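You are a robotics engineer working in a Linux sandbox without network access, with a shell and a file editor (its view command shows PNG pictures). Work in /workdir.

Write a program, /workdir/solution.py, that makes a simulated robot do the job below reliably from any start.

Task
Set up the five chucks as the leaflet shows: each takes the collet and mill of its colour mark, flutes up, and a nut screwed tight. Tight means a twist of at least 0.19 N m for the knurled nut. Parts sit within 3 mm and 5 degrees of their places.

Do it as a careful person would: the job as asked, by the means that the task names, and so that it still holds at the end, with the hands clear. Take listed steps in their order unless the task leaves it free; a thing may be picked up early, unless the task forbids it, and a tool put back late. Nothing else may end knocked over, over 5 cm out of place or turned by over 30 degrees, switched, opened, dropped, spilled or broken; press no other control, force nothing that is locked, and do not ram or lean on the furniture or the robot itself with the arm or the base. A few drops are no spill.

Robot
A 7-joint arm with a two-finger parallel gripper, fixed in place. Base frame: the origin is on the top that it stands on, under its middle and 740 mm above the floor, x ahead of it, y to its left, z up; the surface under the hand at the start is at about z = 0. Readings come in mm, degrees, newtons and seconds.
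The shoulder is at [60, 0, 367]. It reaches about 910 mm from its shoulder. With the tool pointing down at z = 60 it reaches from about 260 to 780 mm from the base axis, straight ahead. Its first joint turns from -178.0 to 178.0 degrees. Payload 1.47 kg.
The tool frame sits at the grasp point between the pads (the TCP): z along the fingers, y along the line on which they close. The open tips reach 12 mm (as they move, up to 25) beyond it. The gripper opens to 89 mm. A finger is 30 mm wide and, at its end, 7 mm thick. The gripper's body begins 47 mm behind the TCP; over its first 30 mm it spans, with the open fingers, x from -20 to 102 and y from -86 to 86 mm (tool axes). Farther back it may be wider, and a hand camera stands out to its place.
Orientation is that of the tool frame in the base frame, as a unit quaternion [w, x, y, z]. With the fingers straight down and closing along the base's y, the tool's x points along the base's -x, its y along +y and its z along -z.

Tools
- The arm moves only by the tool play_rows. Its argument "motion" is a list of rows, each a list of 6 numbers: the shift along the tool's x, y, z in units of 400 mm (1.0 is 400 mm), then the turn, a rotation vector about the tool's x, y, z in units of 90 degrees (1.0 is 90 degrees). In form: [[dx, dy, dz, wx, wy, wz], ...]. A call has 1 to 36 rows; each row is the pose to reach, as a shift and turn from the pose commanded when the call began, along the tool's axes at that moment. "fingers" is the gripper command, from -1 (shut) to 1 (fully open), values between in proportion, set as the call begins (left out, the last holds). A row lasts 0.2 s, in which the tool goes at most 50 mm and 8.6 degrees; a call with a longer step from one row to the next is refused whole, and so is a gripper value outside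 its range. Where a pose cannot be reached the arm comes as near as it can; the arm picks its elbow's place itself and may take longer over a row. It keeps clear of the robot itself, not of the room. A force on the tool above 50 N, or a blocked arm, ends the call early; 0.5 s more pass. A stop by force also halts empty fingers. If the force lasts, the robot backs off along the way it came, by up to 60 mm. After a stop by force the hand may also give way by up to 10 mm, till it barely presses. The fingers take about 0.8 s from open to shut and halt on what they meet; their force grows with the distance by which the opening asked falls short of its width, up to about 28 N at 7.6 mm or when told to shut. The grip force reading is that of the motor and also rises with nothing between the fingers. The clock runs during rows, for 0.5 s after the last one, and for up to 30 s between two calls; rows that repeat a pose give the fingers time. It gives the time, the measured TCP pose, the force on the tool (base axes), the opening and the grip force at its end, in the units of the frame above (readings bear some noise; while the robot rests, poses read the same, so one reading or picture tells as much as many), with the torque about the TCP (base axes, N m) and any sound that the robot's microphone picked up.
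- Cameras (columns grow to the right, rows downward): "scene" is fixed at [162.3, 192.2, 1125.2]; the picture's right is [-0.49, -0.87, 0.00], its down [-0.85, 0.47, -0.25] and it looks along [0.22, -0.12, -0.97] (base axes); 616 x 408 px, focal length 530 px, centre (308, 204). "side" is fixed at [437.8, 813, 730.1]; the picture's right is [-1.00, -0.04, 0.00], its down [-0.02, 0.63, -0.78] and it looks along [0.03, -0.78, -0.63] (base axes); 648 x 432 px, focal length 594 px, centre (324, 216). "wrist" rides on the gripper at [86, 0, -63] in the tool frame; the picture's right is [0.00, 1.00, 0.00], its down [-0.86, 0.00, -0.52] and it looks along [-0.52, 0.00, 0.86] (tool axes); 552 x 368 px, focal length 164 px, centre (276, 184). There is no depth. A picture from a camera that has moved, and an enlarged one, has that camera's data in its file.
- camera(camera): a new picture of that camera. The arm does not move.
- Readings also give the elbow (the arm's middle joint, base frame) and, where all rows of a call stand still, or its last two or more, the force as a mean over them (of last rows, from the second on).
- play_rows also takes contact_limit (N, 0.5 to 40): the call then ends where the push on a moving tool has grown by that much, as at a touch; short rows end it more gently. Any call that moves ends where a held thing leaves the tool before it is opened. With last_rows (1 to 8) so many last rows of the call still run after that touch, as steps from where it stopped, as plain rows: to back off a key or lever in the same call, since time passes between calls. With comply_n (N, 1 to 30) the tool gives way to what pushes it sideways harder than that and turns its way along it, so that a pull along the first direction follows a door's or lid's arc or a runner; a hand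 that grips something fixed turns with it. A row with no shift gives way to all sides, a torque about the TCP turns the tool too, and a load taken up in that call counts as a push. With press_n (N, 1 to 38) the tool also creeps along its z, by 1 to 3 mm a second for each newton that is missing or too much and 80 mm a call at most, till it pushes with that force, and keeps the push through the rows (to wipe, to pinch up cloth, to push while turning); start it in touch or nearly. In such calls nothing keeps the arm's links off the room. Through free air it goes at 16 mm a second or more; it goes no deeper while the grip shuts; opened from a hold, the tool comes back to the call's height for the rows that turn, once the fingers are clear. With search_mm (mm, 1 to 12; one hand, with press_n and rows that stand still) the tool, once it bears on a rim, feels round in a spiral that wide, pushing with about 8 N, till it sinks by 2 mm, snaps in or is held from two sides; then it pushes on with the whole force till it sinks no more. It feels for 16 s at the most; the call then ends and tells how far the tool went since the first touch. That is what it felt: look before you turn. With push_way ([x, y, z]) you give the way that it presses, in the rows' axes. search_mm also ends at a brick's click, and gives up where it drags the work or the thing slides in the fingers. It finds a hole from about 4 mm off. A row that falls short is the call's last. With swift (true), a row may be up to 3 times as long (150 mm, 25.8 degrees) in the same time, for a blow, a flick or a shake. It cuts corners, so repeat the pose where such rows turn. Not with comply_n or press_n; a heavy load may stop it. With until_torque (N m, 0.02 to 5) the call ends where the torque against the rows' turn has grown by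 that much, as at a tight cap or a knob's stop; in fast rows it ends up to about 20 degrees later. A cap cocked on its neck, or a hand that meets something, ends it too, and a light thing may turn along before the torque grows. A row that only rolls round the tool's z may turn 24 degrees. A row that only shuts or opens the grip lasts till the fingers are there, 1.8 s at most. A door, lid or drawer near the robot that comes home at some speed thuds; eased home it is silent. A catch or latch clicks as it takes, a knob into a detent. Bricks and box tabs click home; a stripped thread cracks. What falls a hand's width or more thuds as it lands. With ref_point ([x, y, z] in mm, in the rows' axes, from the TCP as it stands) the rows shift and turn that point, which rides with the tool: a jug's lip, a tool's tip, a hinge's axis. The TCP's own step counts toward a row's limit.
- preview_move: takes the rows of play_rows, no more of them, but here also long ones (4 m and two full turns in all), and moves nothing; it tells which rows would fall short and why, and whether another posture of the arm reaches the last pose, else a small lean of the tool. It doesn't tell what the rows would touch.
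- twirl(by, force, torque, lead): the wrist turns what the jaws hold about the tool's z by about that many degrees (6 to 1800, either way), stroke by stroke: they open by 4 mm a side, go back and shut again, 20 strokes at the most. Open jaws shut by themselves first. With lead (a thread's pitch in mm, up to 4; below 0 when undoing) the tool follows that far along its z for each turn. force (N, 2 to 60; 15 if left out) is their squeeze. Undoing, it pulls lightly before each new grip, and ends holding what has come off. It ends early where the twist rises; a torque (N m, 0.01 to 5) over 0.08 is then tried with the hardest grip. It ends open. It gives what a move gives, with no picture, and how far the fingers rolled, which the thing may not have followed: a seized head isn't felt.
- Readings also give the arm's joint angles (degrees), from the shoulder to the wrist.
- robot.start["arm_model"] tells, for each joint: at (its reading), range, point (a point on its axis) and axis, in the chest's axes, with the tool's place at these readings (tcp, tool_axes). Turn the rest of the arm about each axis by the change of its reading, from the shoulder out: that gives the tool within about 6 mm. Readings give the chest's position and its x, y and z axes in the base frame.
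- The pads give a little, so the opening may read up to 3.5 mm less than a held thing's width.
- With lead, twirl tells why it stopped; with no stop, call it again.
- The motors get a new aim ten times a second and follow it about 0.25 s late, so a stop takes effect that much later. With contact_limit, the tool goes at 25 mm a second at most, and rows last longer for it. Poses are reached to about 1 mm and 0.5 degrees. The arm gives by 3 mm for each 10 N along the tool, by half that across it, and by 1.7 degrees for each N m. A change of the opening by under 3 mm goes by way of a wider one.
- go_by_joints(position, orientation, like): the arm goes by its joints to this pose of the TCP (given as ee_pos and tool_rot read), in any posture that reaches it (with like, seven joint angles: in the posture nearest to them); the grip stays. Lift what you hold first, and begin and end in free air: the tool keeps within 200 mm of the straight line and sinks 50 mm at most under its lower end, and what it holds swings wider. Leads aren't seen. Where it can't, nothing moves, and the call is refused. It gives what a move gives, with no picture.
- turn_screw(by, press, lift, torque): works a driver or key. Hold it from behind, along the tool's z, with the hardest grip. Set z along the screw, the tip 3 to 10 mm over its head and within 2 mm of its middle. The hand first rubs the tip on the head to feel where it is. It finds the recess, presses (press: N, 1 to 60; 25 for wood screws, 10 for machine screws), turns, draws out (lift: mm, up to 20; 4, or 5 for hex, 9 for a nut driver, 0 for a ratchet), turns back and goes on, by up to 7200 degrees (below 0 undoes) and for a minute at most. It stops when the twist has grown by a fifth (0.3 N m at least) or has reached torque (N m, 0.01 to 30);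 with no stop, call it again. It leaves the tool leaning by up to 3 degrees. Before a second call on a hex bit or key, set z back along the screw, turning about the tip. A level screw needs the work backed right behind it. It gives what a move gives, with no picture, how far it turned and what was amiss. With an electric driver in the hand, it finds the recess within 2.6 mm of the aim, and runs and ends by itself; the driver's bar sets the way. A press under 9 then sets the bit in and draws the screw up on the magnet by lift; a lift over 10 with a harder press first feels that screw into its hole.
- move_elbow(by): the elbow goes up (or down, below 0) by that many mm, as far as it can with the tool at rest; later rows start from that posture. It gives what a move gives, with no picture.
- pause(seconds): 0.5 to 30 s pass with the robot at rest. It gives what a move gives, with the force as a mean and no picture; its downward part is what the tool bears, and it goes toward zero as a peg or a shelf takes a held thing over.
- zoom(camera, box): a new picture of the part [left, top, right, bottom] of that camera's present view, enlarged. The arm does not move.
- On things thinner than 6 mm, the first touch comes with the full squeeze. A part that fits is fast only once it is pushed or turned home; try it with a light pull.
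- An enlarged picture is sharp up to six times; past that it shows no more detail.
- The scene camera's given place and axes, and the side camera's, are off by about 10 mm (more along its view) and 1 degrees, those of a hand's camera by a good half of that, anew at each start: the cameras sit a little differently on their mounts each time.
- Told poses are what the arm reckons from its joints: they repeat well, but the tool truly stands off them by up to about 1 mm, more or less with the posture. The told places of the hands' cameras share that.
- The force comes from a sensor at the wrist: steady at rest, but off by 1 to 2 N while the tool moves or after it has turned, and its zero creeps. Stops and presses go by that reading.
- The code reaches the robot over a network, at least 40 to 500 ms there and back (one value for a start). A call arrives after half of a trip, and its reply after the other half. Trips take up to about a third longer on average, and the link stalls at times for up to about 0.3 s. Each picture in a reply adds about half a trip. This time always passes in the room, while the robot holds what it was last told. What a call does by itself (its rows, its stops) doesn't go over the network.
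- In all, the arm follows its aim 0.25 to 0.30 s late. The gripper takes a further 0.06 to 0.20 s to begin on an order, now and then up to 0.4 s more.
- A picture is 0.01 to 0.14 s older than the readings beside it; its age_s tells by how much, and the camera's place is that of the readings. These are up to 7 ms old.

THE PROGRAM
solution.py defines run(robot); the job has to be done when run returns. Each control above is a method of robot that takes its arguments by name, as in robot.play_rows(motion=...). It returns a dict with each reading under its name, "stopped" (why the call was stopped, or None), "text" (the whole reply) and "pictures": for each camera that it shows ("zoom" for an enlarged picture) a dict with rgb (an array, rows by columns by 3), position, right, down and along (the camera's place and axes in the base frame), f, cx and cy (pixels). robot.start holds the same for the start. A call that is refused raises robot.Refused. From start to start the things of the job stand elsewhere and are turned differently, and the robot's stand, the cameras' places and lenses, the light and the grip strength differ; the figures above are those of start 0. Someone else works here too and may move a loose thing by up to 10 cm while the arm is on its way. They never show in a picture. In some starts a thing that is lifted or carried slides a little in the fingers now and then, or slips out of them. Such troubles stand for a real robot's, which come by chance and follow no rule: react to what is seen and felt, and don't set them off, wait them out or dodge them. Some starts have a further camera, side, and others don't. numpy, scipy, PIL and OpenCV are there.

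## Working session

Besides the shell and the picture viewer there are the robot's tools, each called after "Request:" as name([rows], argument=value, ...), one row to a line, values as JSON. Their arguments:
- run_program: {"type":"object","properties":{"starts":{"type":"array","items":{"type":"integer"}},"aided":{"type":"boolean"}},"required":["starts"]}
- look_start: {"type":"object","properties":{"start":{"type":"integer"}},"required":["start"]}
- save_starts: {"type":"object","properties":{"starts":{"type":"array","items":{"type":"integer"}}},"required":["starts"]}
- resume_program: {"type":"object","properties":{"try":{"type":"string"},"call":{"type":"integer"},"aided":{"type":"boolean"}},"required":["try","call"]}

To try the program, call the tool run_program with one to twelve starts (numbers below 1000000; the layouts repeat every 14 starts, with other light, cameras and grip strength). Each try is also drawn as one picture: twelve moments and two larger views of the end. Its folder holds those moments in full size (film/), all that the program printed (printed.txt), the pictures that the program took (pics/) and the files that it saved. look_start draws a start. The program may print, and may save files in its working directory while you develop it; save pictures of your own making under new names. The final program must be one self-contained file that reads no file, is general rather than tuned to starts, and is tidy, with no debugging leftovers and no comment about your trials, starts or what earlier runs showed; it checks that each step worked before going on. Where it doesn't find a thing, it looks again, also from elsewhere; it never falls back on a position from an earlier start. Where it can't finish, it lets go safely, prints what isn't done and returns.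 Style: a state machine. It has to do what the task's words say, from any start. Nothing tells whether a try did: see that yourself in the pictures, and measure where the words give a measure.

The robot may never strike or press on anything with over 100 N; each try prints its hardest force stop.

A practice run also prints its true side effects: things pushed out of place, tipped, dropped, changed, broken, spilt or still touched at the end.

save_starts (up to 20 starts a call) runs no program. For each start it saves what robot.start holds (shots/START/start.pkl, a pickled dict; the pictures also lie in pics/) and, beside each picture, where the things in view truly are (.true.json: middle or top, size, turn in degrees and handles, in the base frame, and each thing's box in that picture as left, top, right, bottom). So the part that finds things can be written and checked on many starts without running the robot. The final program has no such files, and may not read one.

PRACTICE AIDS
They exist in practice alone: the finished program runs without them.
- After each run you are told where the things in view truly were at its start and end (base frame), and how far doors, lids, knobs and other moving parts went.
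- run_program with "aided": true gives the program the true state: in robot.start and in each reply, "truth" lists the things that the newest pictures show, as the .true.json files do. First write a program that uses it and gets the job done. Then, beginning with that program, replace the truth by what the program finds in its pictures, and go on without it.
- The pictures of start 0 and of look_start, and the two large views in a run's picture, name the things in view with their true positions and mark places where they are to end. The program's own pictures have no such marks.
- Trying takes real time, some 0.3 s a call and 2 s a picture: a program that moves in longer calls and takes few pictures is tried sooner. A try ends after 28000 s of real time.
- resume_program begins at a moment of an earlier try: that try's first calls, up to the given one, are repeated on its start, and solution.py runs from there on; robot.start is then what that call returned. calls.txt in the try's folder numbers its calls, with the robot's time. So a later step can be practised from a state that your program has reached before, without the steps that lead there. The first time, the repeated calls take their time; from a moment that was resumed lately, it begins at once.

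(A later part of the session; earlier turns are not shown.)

View /workdir/view/a.png

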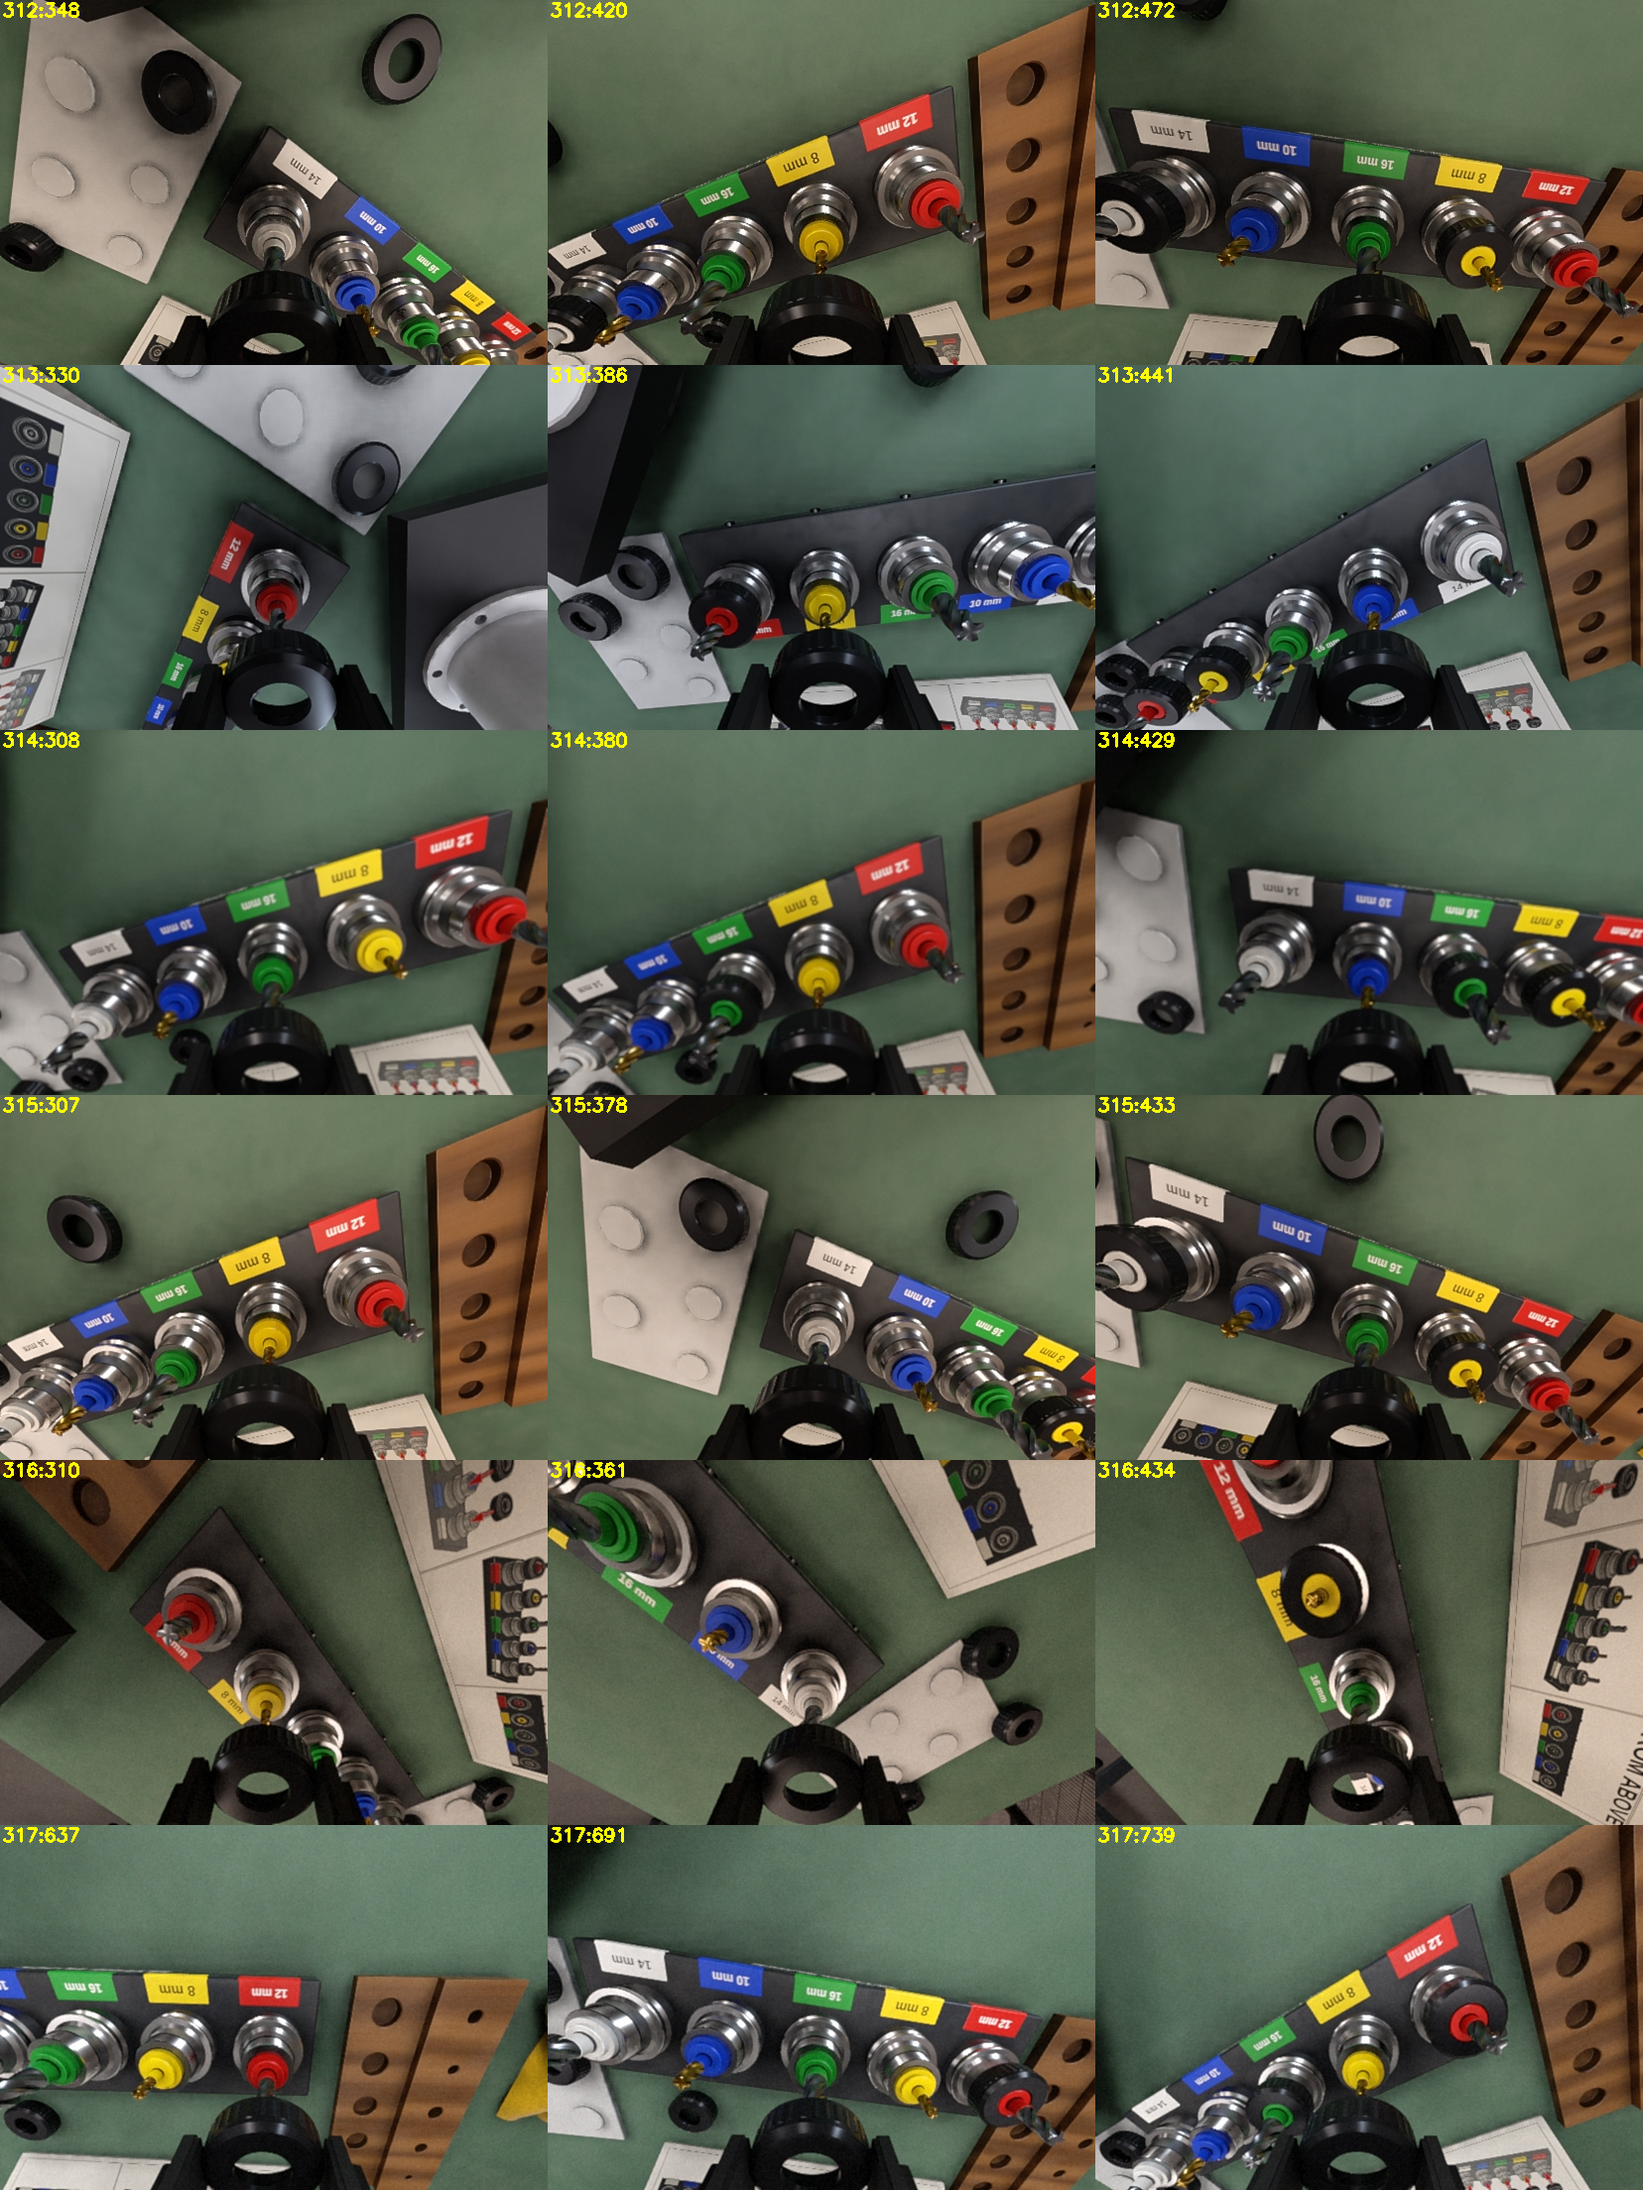

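View /workdir/view/b.png

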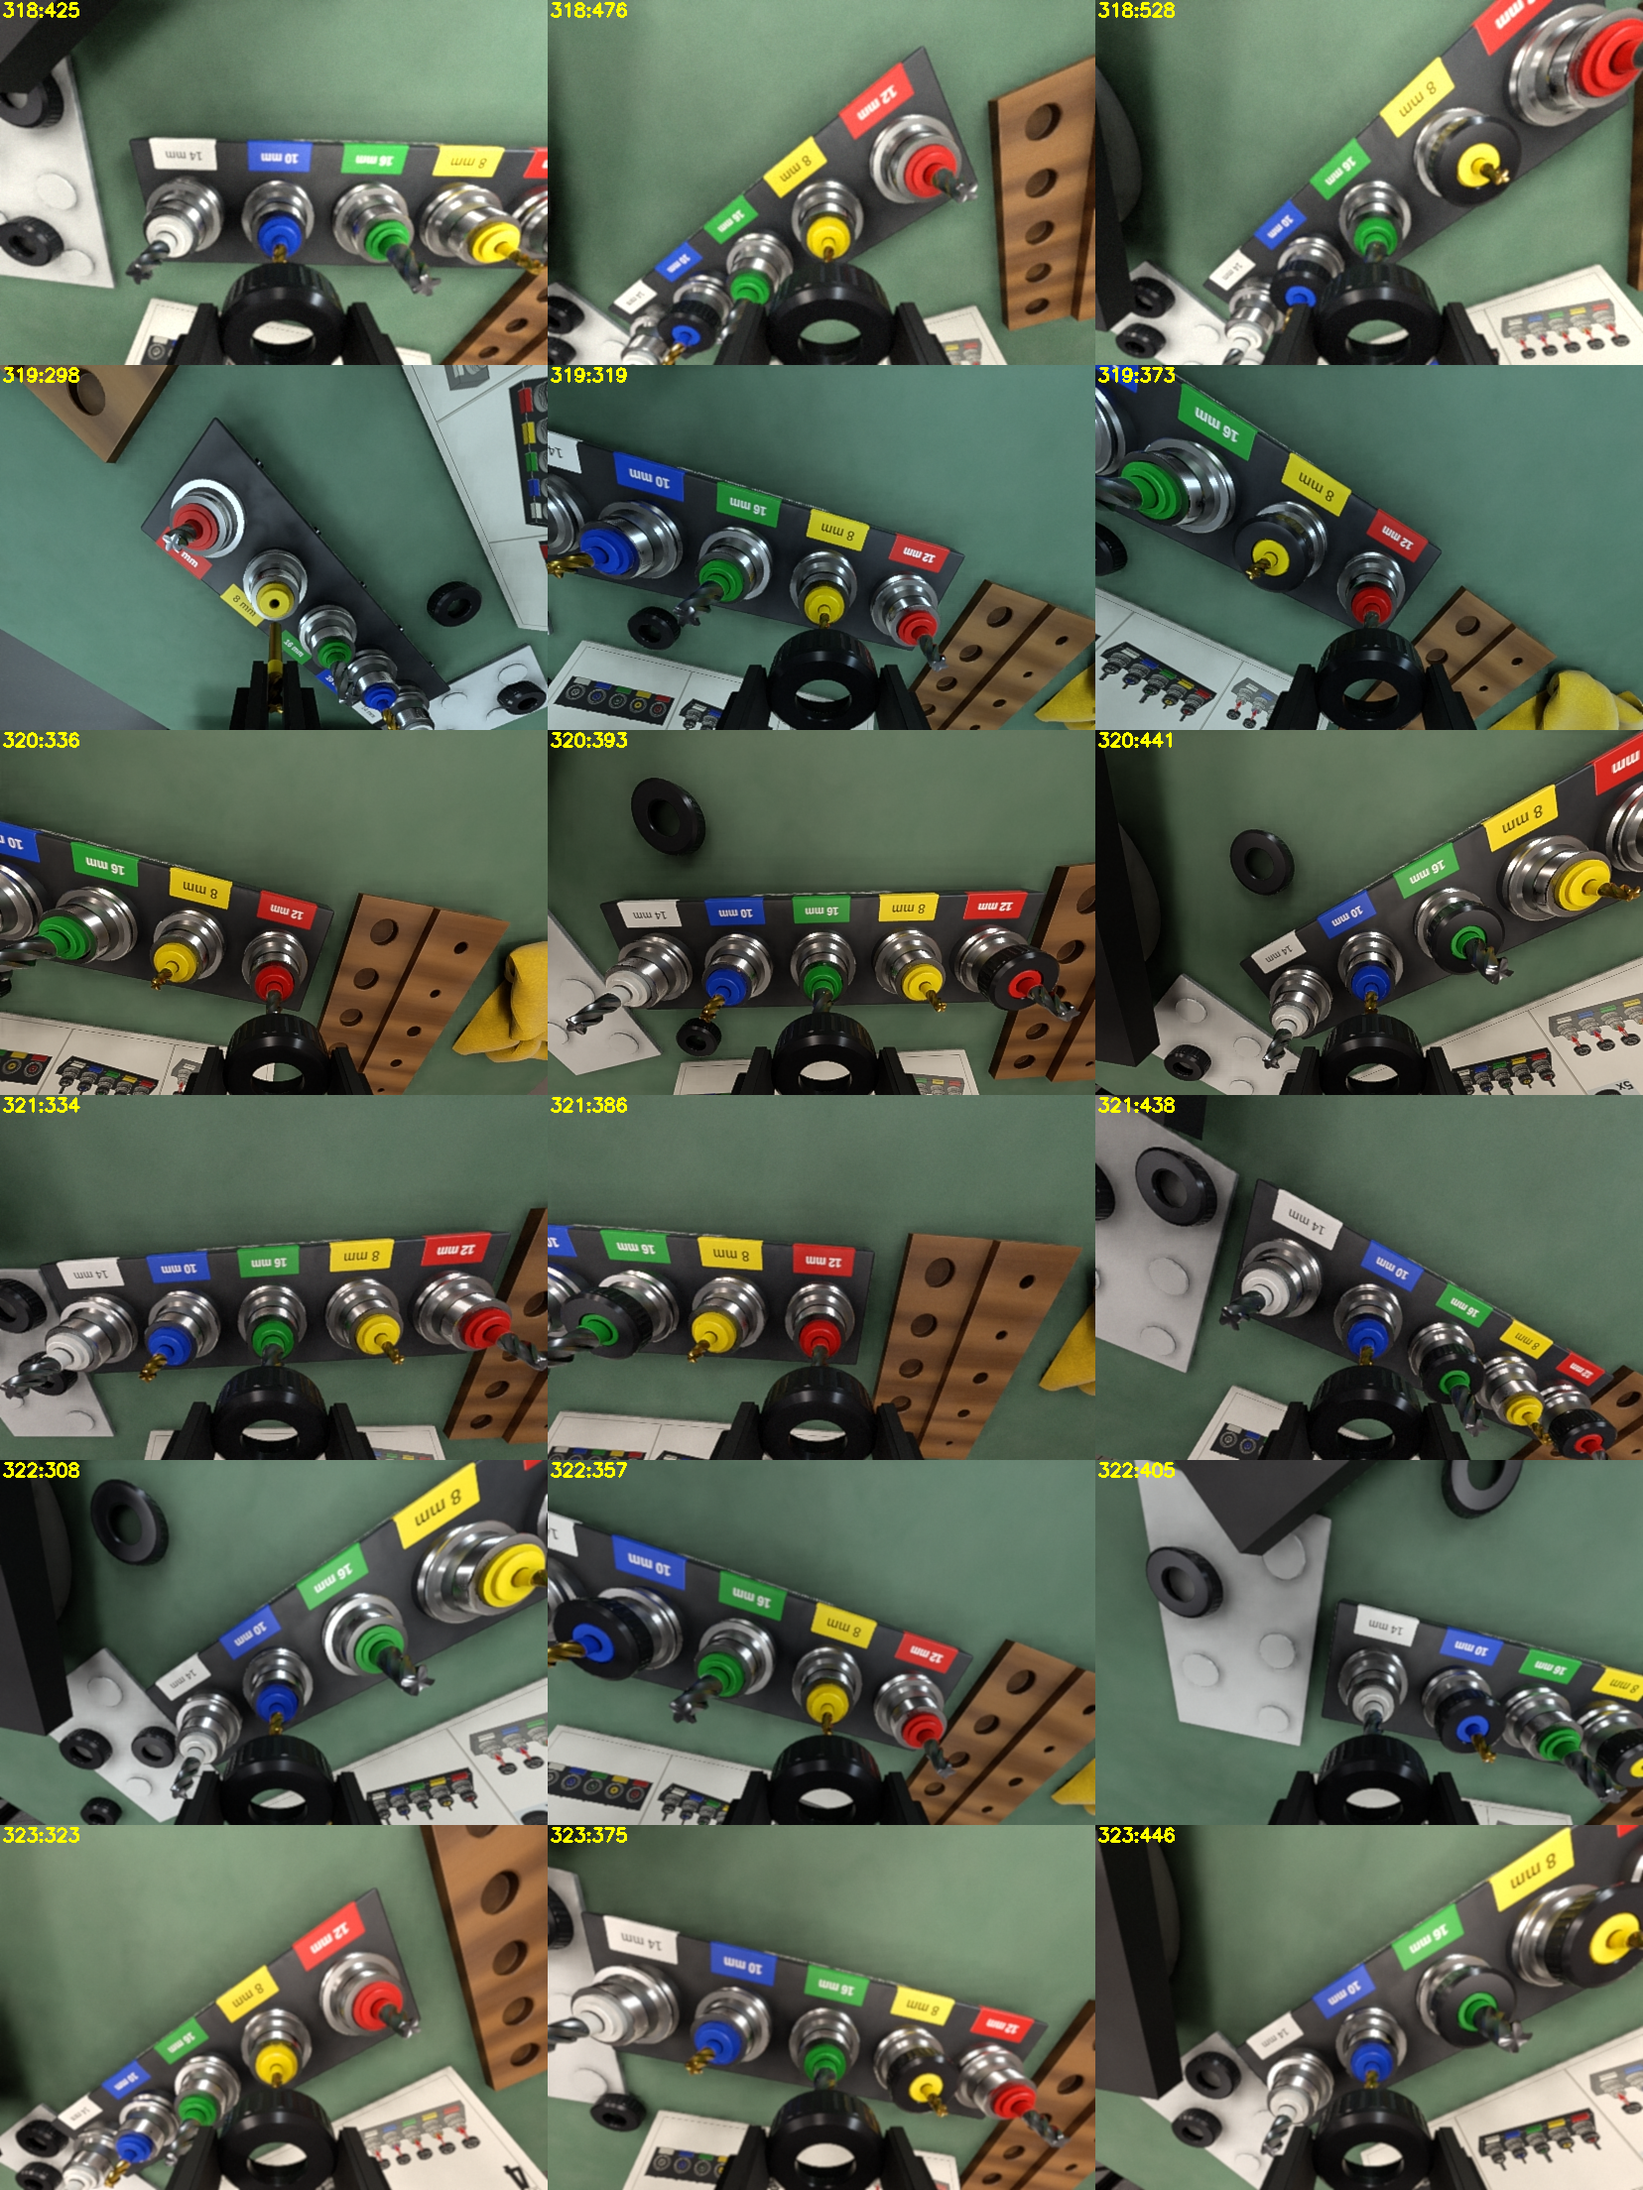

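```bash
cd /workdir; d=$(ls -d */036_start319 036_start319 2>/dev/null | head -1); echo $d; ls $d | head; tail -15 $d/printed.txt; ls $d/pics | tail -6; ls $d/film; sed -n 1,30p dev/near.py; for s in 312 313 314 315 316 317 318 319 320 321 322 323; do echo "== $s"; cat $(dirname $d)/036_start$s/printed.txt | cut -c1-160 | head -30; done
```

```text
runs/036_start319
calls.txt
film
film.png
pics
printed.txt
solution.py
nudge: the hand cannot get round the nut of the white chuck
not done: the nut of the white chuck
975_zoom.json
975_zoom.png
978_zoom.json
978_zoom.png
982_zoom.json
982_zoom.png
00_0s.png
01_60s.png
02_96s.png
03_201s.png
04_314s.png
05_487s.png
06_668s.png
07_922s.png
08_1140s.png
09_1402s.png
10_1641s.png
11_1925s.png
# near.py RUN x y z first last : crops of the pictures that have the point in frame
import sys,glob,cv2,numpy as np,os,json
run=sys.argv[1]; P=np.array(list(map(float,sys.argv[2:5]))); a,b=map(int,sys.argv[5:7]); N=int(sys.argv[7]) if len(sys.argv)>7 else 30
out=[]
for f in sorted(glob.glob(f'/workdir/runs/{run}/pics/*_zoom.json'),key=lambda f:int(os.path.basename(f).split('_')[0])):
    k=int(os.path.basename(f).split('_')[0])
    if not a<=k<=b: continue
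    j=json.load(open(f)); d=P-j['position']; z=d@j['along']
    u=np.array([j['cx']+j['f']*(d@j['right'])/z,j['cy']+j['f']*(d@j['down'])/z])
    im=cv2.imread(f[:-4]+'png'); H,W=im.shape[:2]
    if z<=0 or not(5<u[0]<W-5 and 5<u[1]<H-5): continue
    h=80*j['f']/np.linalg.norm(d); K=110/h
    t=cv2.warpAffine(im,np.array([[K,0,110-K*u[0]],[0,K,110-K*u[1]]]),(220,220),flags=cv2.INTER_CUBIC)
    cv2.drawMarker(t,(110,110),(0,0,255),0,5); cv2.putText(t,str(k),(2,14),0,.5,(0,255,255),1); out.append(t)
print(len(out)); out=out[:N]
while len(out)%6: out.append(0*out[0])
cv2.imwrite('/workdir/view/a.png',np.vstack([np.hstack(out[i:i+6]) for i in range(0,len(out),6)]))
== 312
carry: the mill of the red chuck has left the fingers
grasp: the fingers did not close on the nut of the white chuck
approach: the nut of the yellow chuck rests otherwise than was thought
carry: the nut of the blue chuck has left the fingers
carry: the nut of the blue chuck has left the fingers
== 313
verify: the collet of the white chuck does not sit right
carry: a move by the joints ended early (the held thing left the tool; the commanded pose is now the measured one)
approach: the nut of the white chuck is not where it was
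park: the nut of the white chuck had to be set down again
== 314
approach: the nut of the yellow chuck rests otherwise than was thought
== 315
approach: the nut of the white chuck rests otherwise than was thought
carry: a move by the joints ended early (the held thing left the tool; the commanded pose is now the measured one)
== 316
approach: the nut of the green chuck rests otherwise than was thought
approach: the nut of the blue chuck rests otherwise than was thought
approach: the nut of the red chuck rests otherwise than was thought
== 317
insert: the mill of the white chuck does not go home
insert: the mill of the white chuck does not go home
verify: the mill of the white chuck does not sit right
shove: the hand cannot get round the mill of the white chuck
nudge: the hand cannot get round the mill of the white chuck
insert: the mill of the white chuck does not go home
grasp: the fingers did not close on the mill of the white chuck
== 318
carry: the mill of the red chuck has left the fingers
insert: the mill of the green chuck does not go home
insert: the mill of the green chuck does not go home
insert: the mill of the green chuck does not go home
== 319
nudge: the hand cannot get round the nut of the white chuck
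not done: the nut of the white chuck
== 320
grasp: a straight move ended early (None)
== 321
approach: the nut of the green chuck rests otherwise than was thought
== 322
== 323
approach: the nut of the blue chuck rests otherwise than was thought
```

```bash
cd /workdir; python dev/near.py 036_start319 138 -152 19 520 990 36; sed -n '515,600p' runs/036_start319/calls.txt | cut -c1-170
```

```text
18
515 948.0 s go_by_joints
516 948.2 s zoom
517 956.4 s go_by_joints
518 956.6 s zoom
519 962.2 s go_by_joints
520 964.7 s go_by_joints
521 966.3 s go_by_joints
522 966.5 s zoom
523 969.1 s go_by_joints
524 971.2 s go_by_joints
525 973.5 s go_by_joints
526 973.7 s zoom
527 977.6 s go_by_joints
528 979.8 s go_by_joints
529 982.6 s go_by_joints
530 982.8 s zoom
531 986.2 s go_by_joints
532 989.2 s go_by_joints
533 992.2 s go_by_joints
534 994.2 s go_by_joints
535 994.4 s zoom
536 1001.8 s go_by_joints
537 1002.0 s zoom
538 1004.4 s go_by_joints
539 1004.6 s zoom
540 1006.2 s go_by_joints
541 1006.4 s zoom
542 1012.4 s go_by_joints
543 1015.2 s go_by_joints
544 1015.4 s zoom
545 1017.7 s go_by_joints
546 1018.0 s zoom
547 1019.7 s go_by_joints
548 1019.9 s zoom
549 1026.2 s go_by_joints
550 1028.7 s go_by_joints
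551 1031.8 s go_by_joints
552 1032.0 s zoom
553 1033.9 s go_by_joints
554 1035.9 s go_by_joints
555 1036.2 s zoom
556 1069.6 s go_by_joints
557 1071.5 s go_by_joints
558 1071.7 s zoom
559 1074.1 s go_by_joints
560 1074.3 s zoom
561 1078.2 s go_by_joints
562 1080.5 s go_by_joints
563 1081.8 s go_by_joints
564 1082.0 s zoom
565 1088.5 s go_by_joints
566 1090.7 s go_by_joints
567 1090.9 s zoom
568 1093.0 s go_by_joints
569 1093.2 s zoom
570 1095.2 s go_by_joints
571 1095.5 s zoom
572 1102.9 s go_by_joints
573 1105.6 s go_by_joints
574 1108.3 s go_by_joints
575 1108.5 s zoom
576 1111.1 s go_by_joints
577 1111.4 s zoom
578 1114.9 s go_by_joints
579 1115.2 s zoom
580 1117.7 s go_by_joints
581 1119.3 s go_by_joints
582 1119.6 s zoom
583 1122.2 s go_by_joints
584 1122.4 s zoom
585 1131.0 s go_by_joints
586 1134.3 s go_by_joints
587 1134.5 s zoom
588 1137.1 s go_by_joints
589 1137.4 s zoom
590 1139.9 s go_by_joints
591 1140.1 s zoom
592 1147.6 s go_by_joints
593 1147.9 s zoom
594 1150.3 s go_by_joints
595 1150.5 s zoom
596 1152.8 s go_by_joints
597 1153.0 s zoom
598 1159.0 s go_by_joints
599 1161.3 s go_by_joints
600 1161.5 s camera
```

View /workdir/runs/036_start319/film.png

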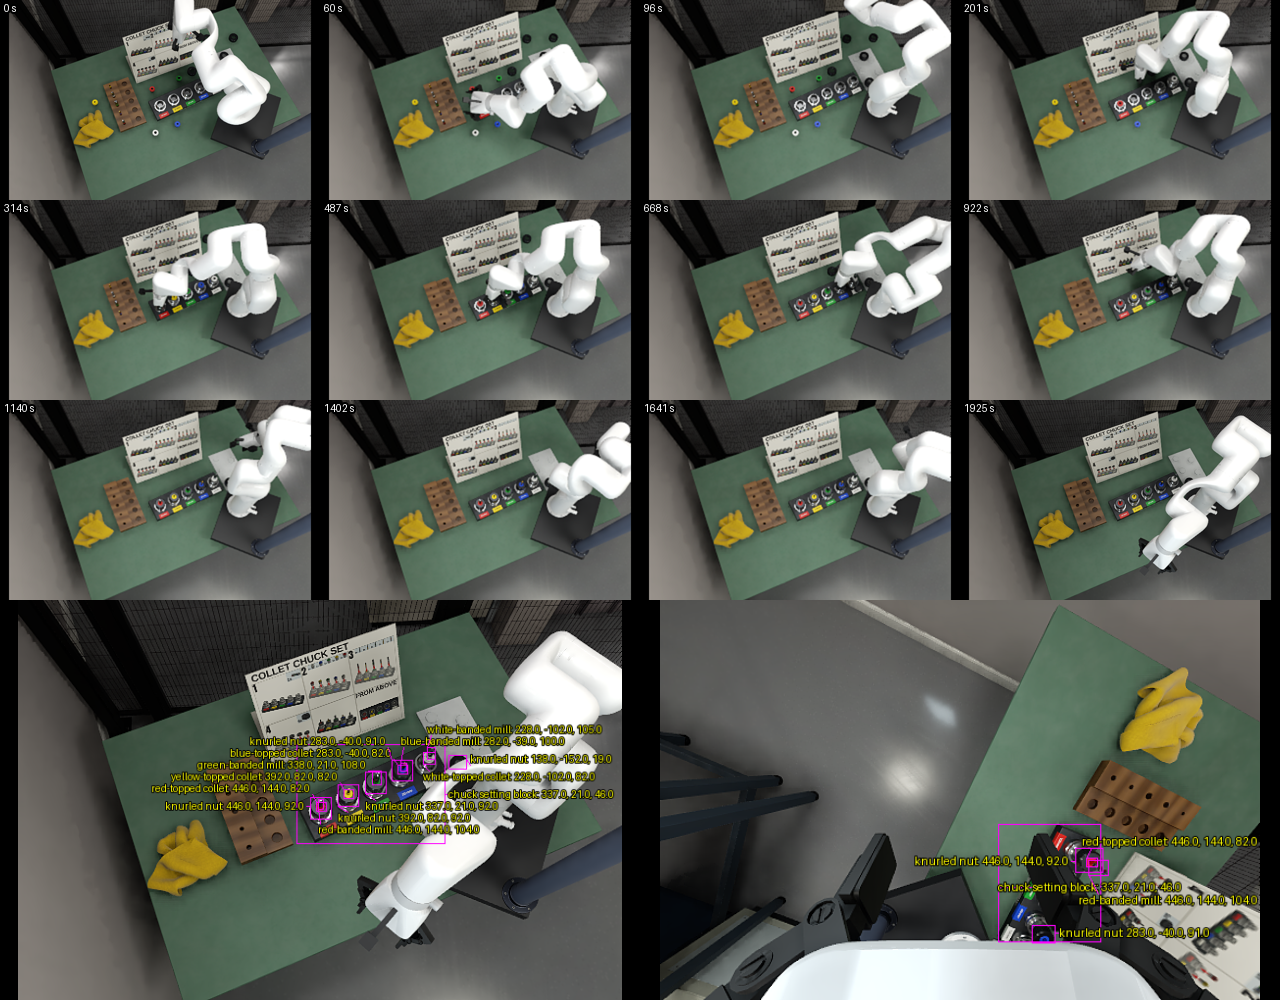

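View /workdir/view/a.png

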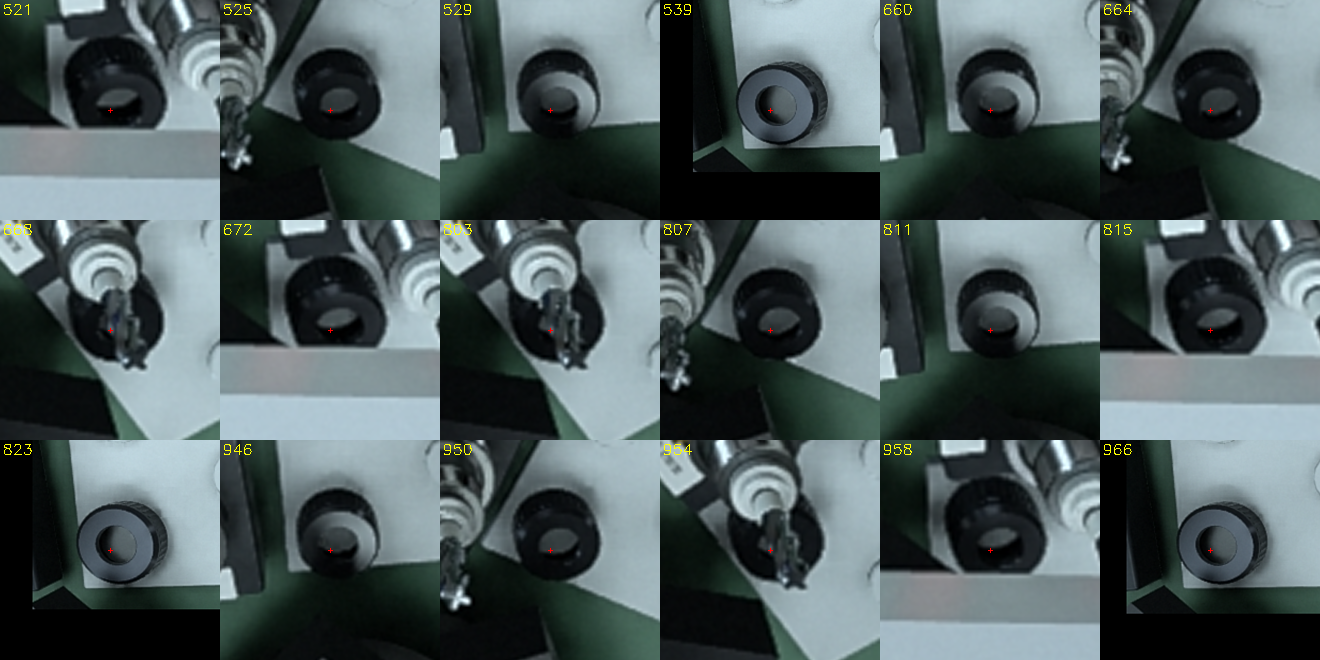

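```bash
cd /workdir; md5sum solution.py runs/036_start319/solution.py runs/036_start323/solution.py; python -m py_compile solution.py && echo compiles; grep -nE "open\(|imwrite|pickle|truth|np\.load|np\.save|TODO|debug" solution.py; wc -l solution.py
```

```text
5c54e64ab3e6f52c15bc3df25c216bd0  solution.py
5c54e64ab3e6f52c15bc3df25c216bd0  runs/036_start319/solution.py
5c54e64ab3e6f52c15bc3df25c216bd0  runs/036_start323/solution.py
compiles
2542 solution.py
```

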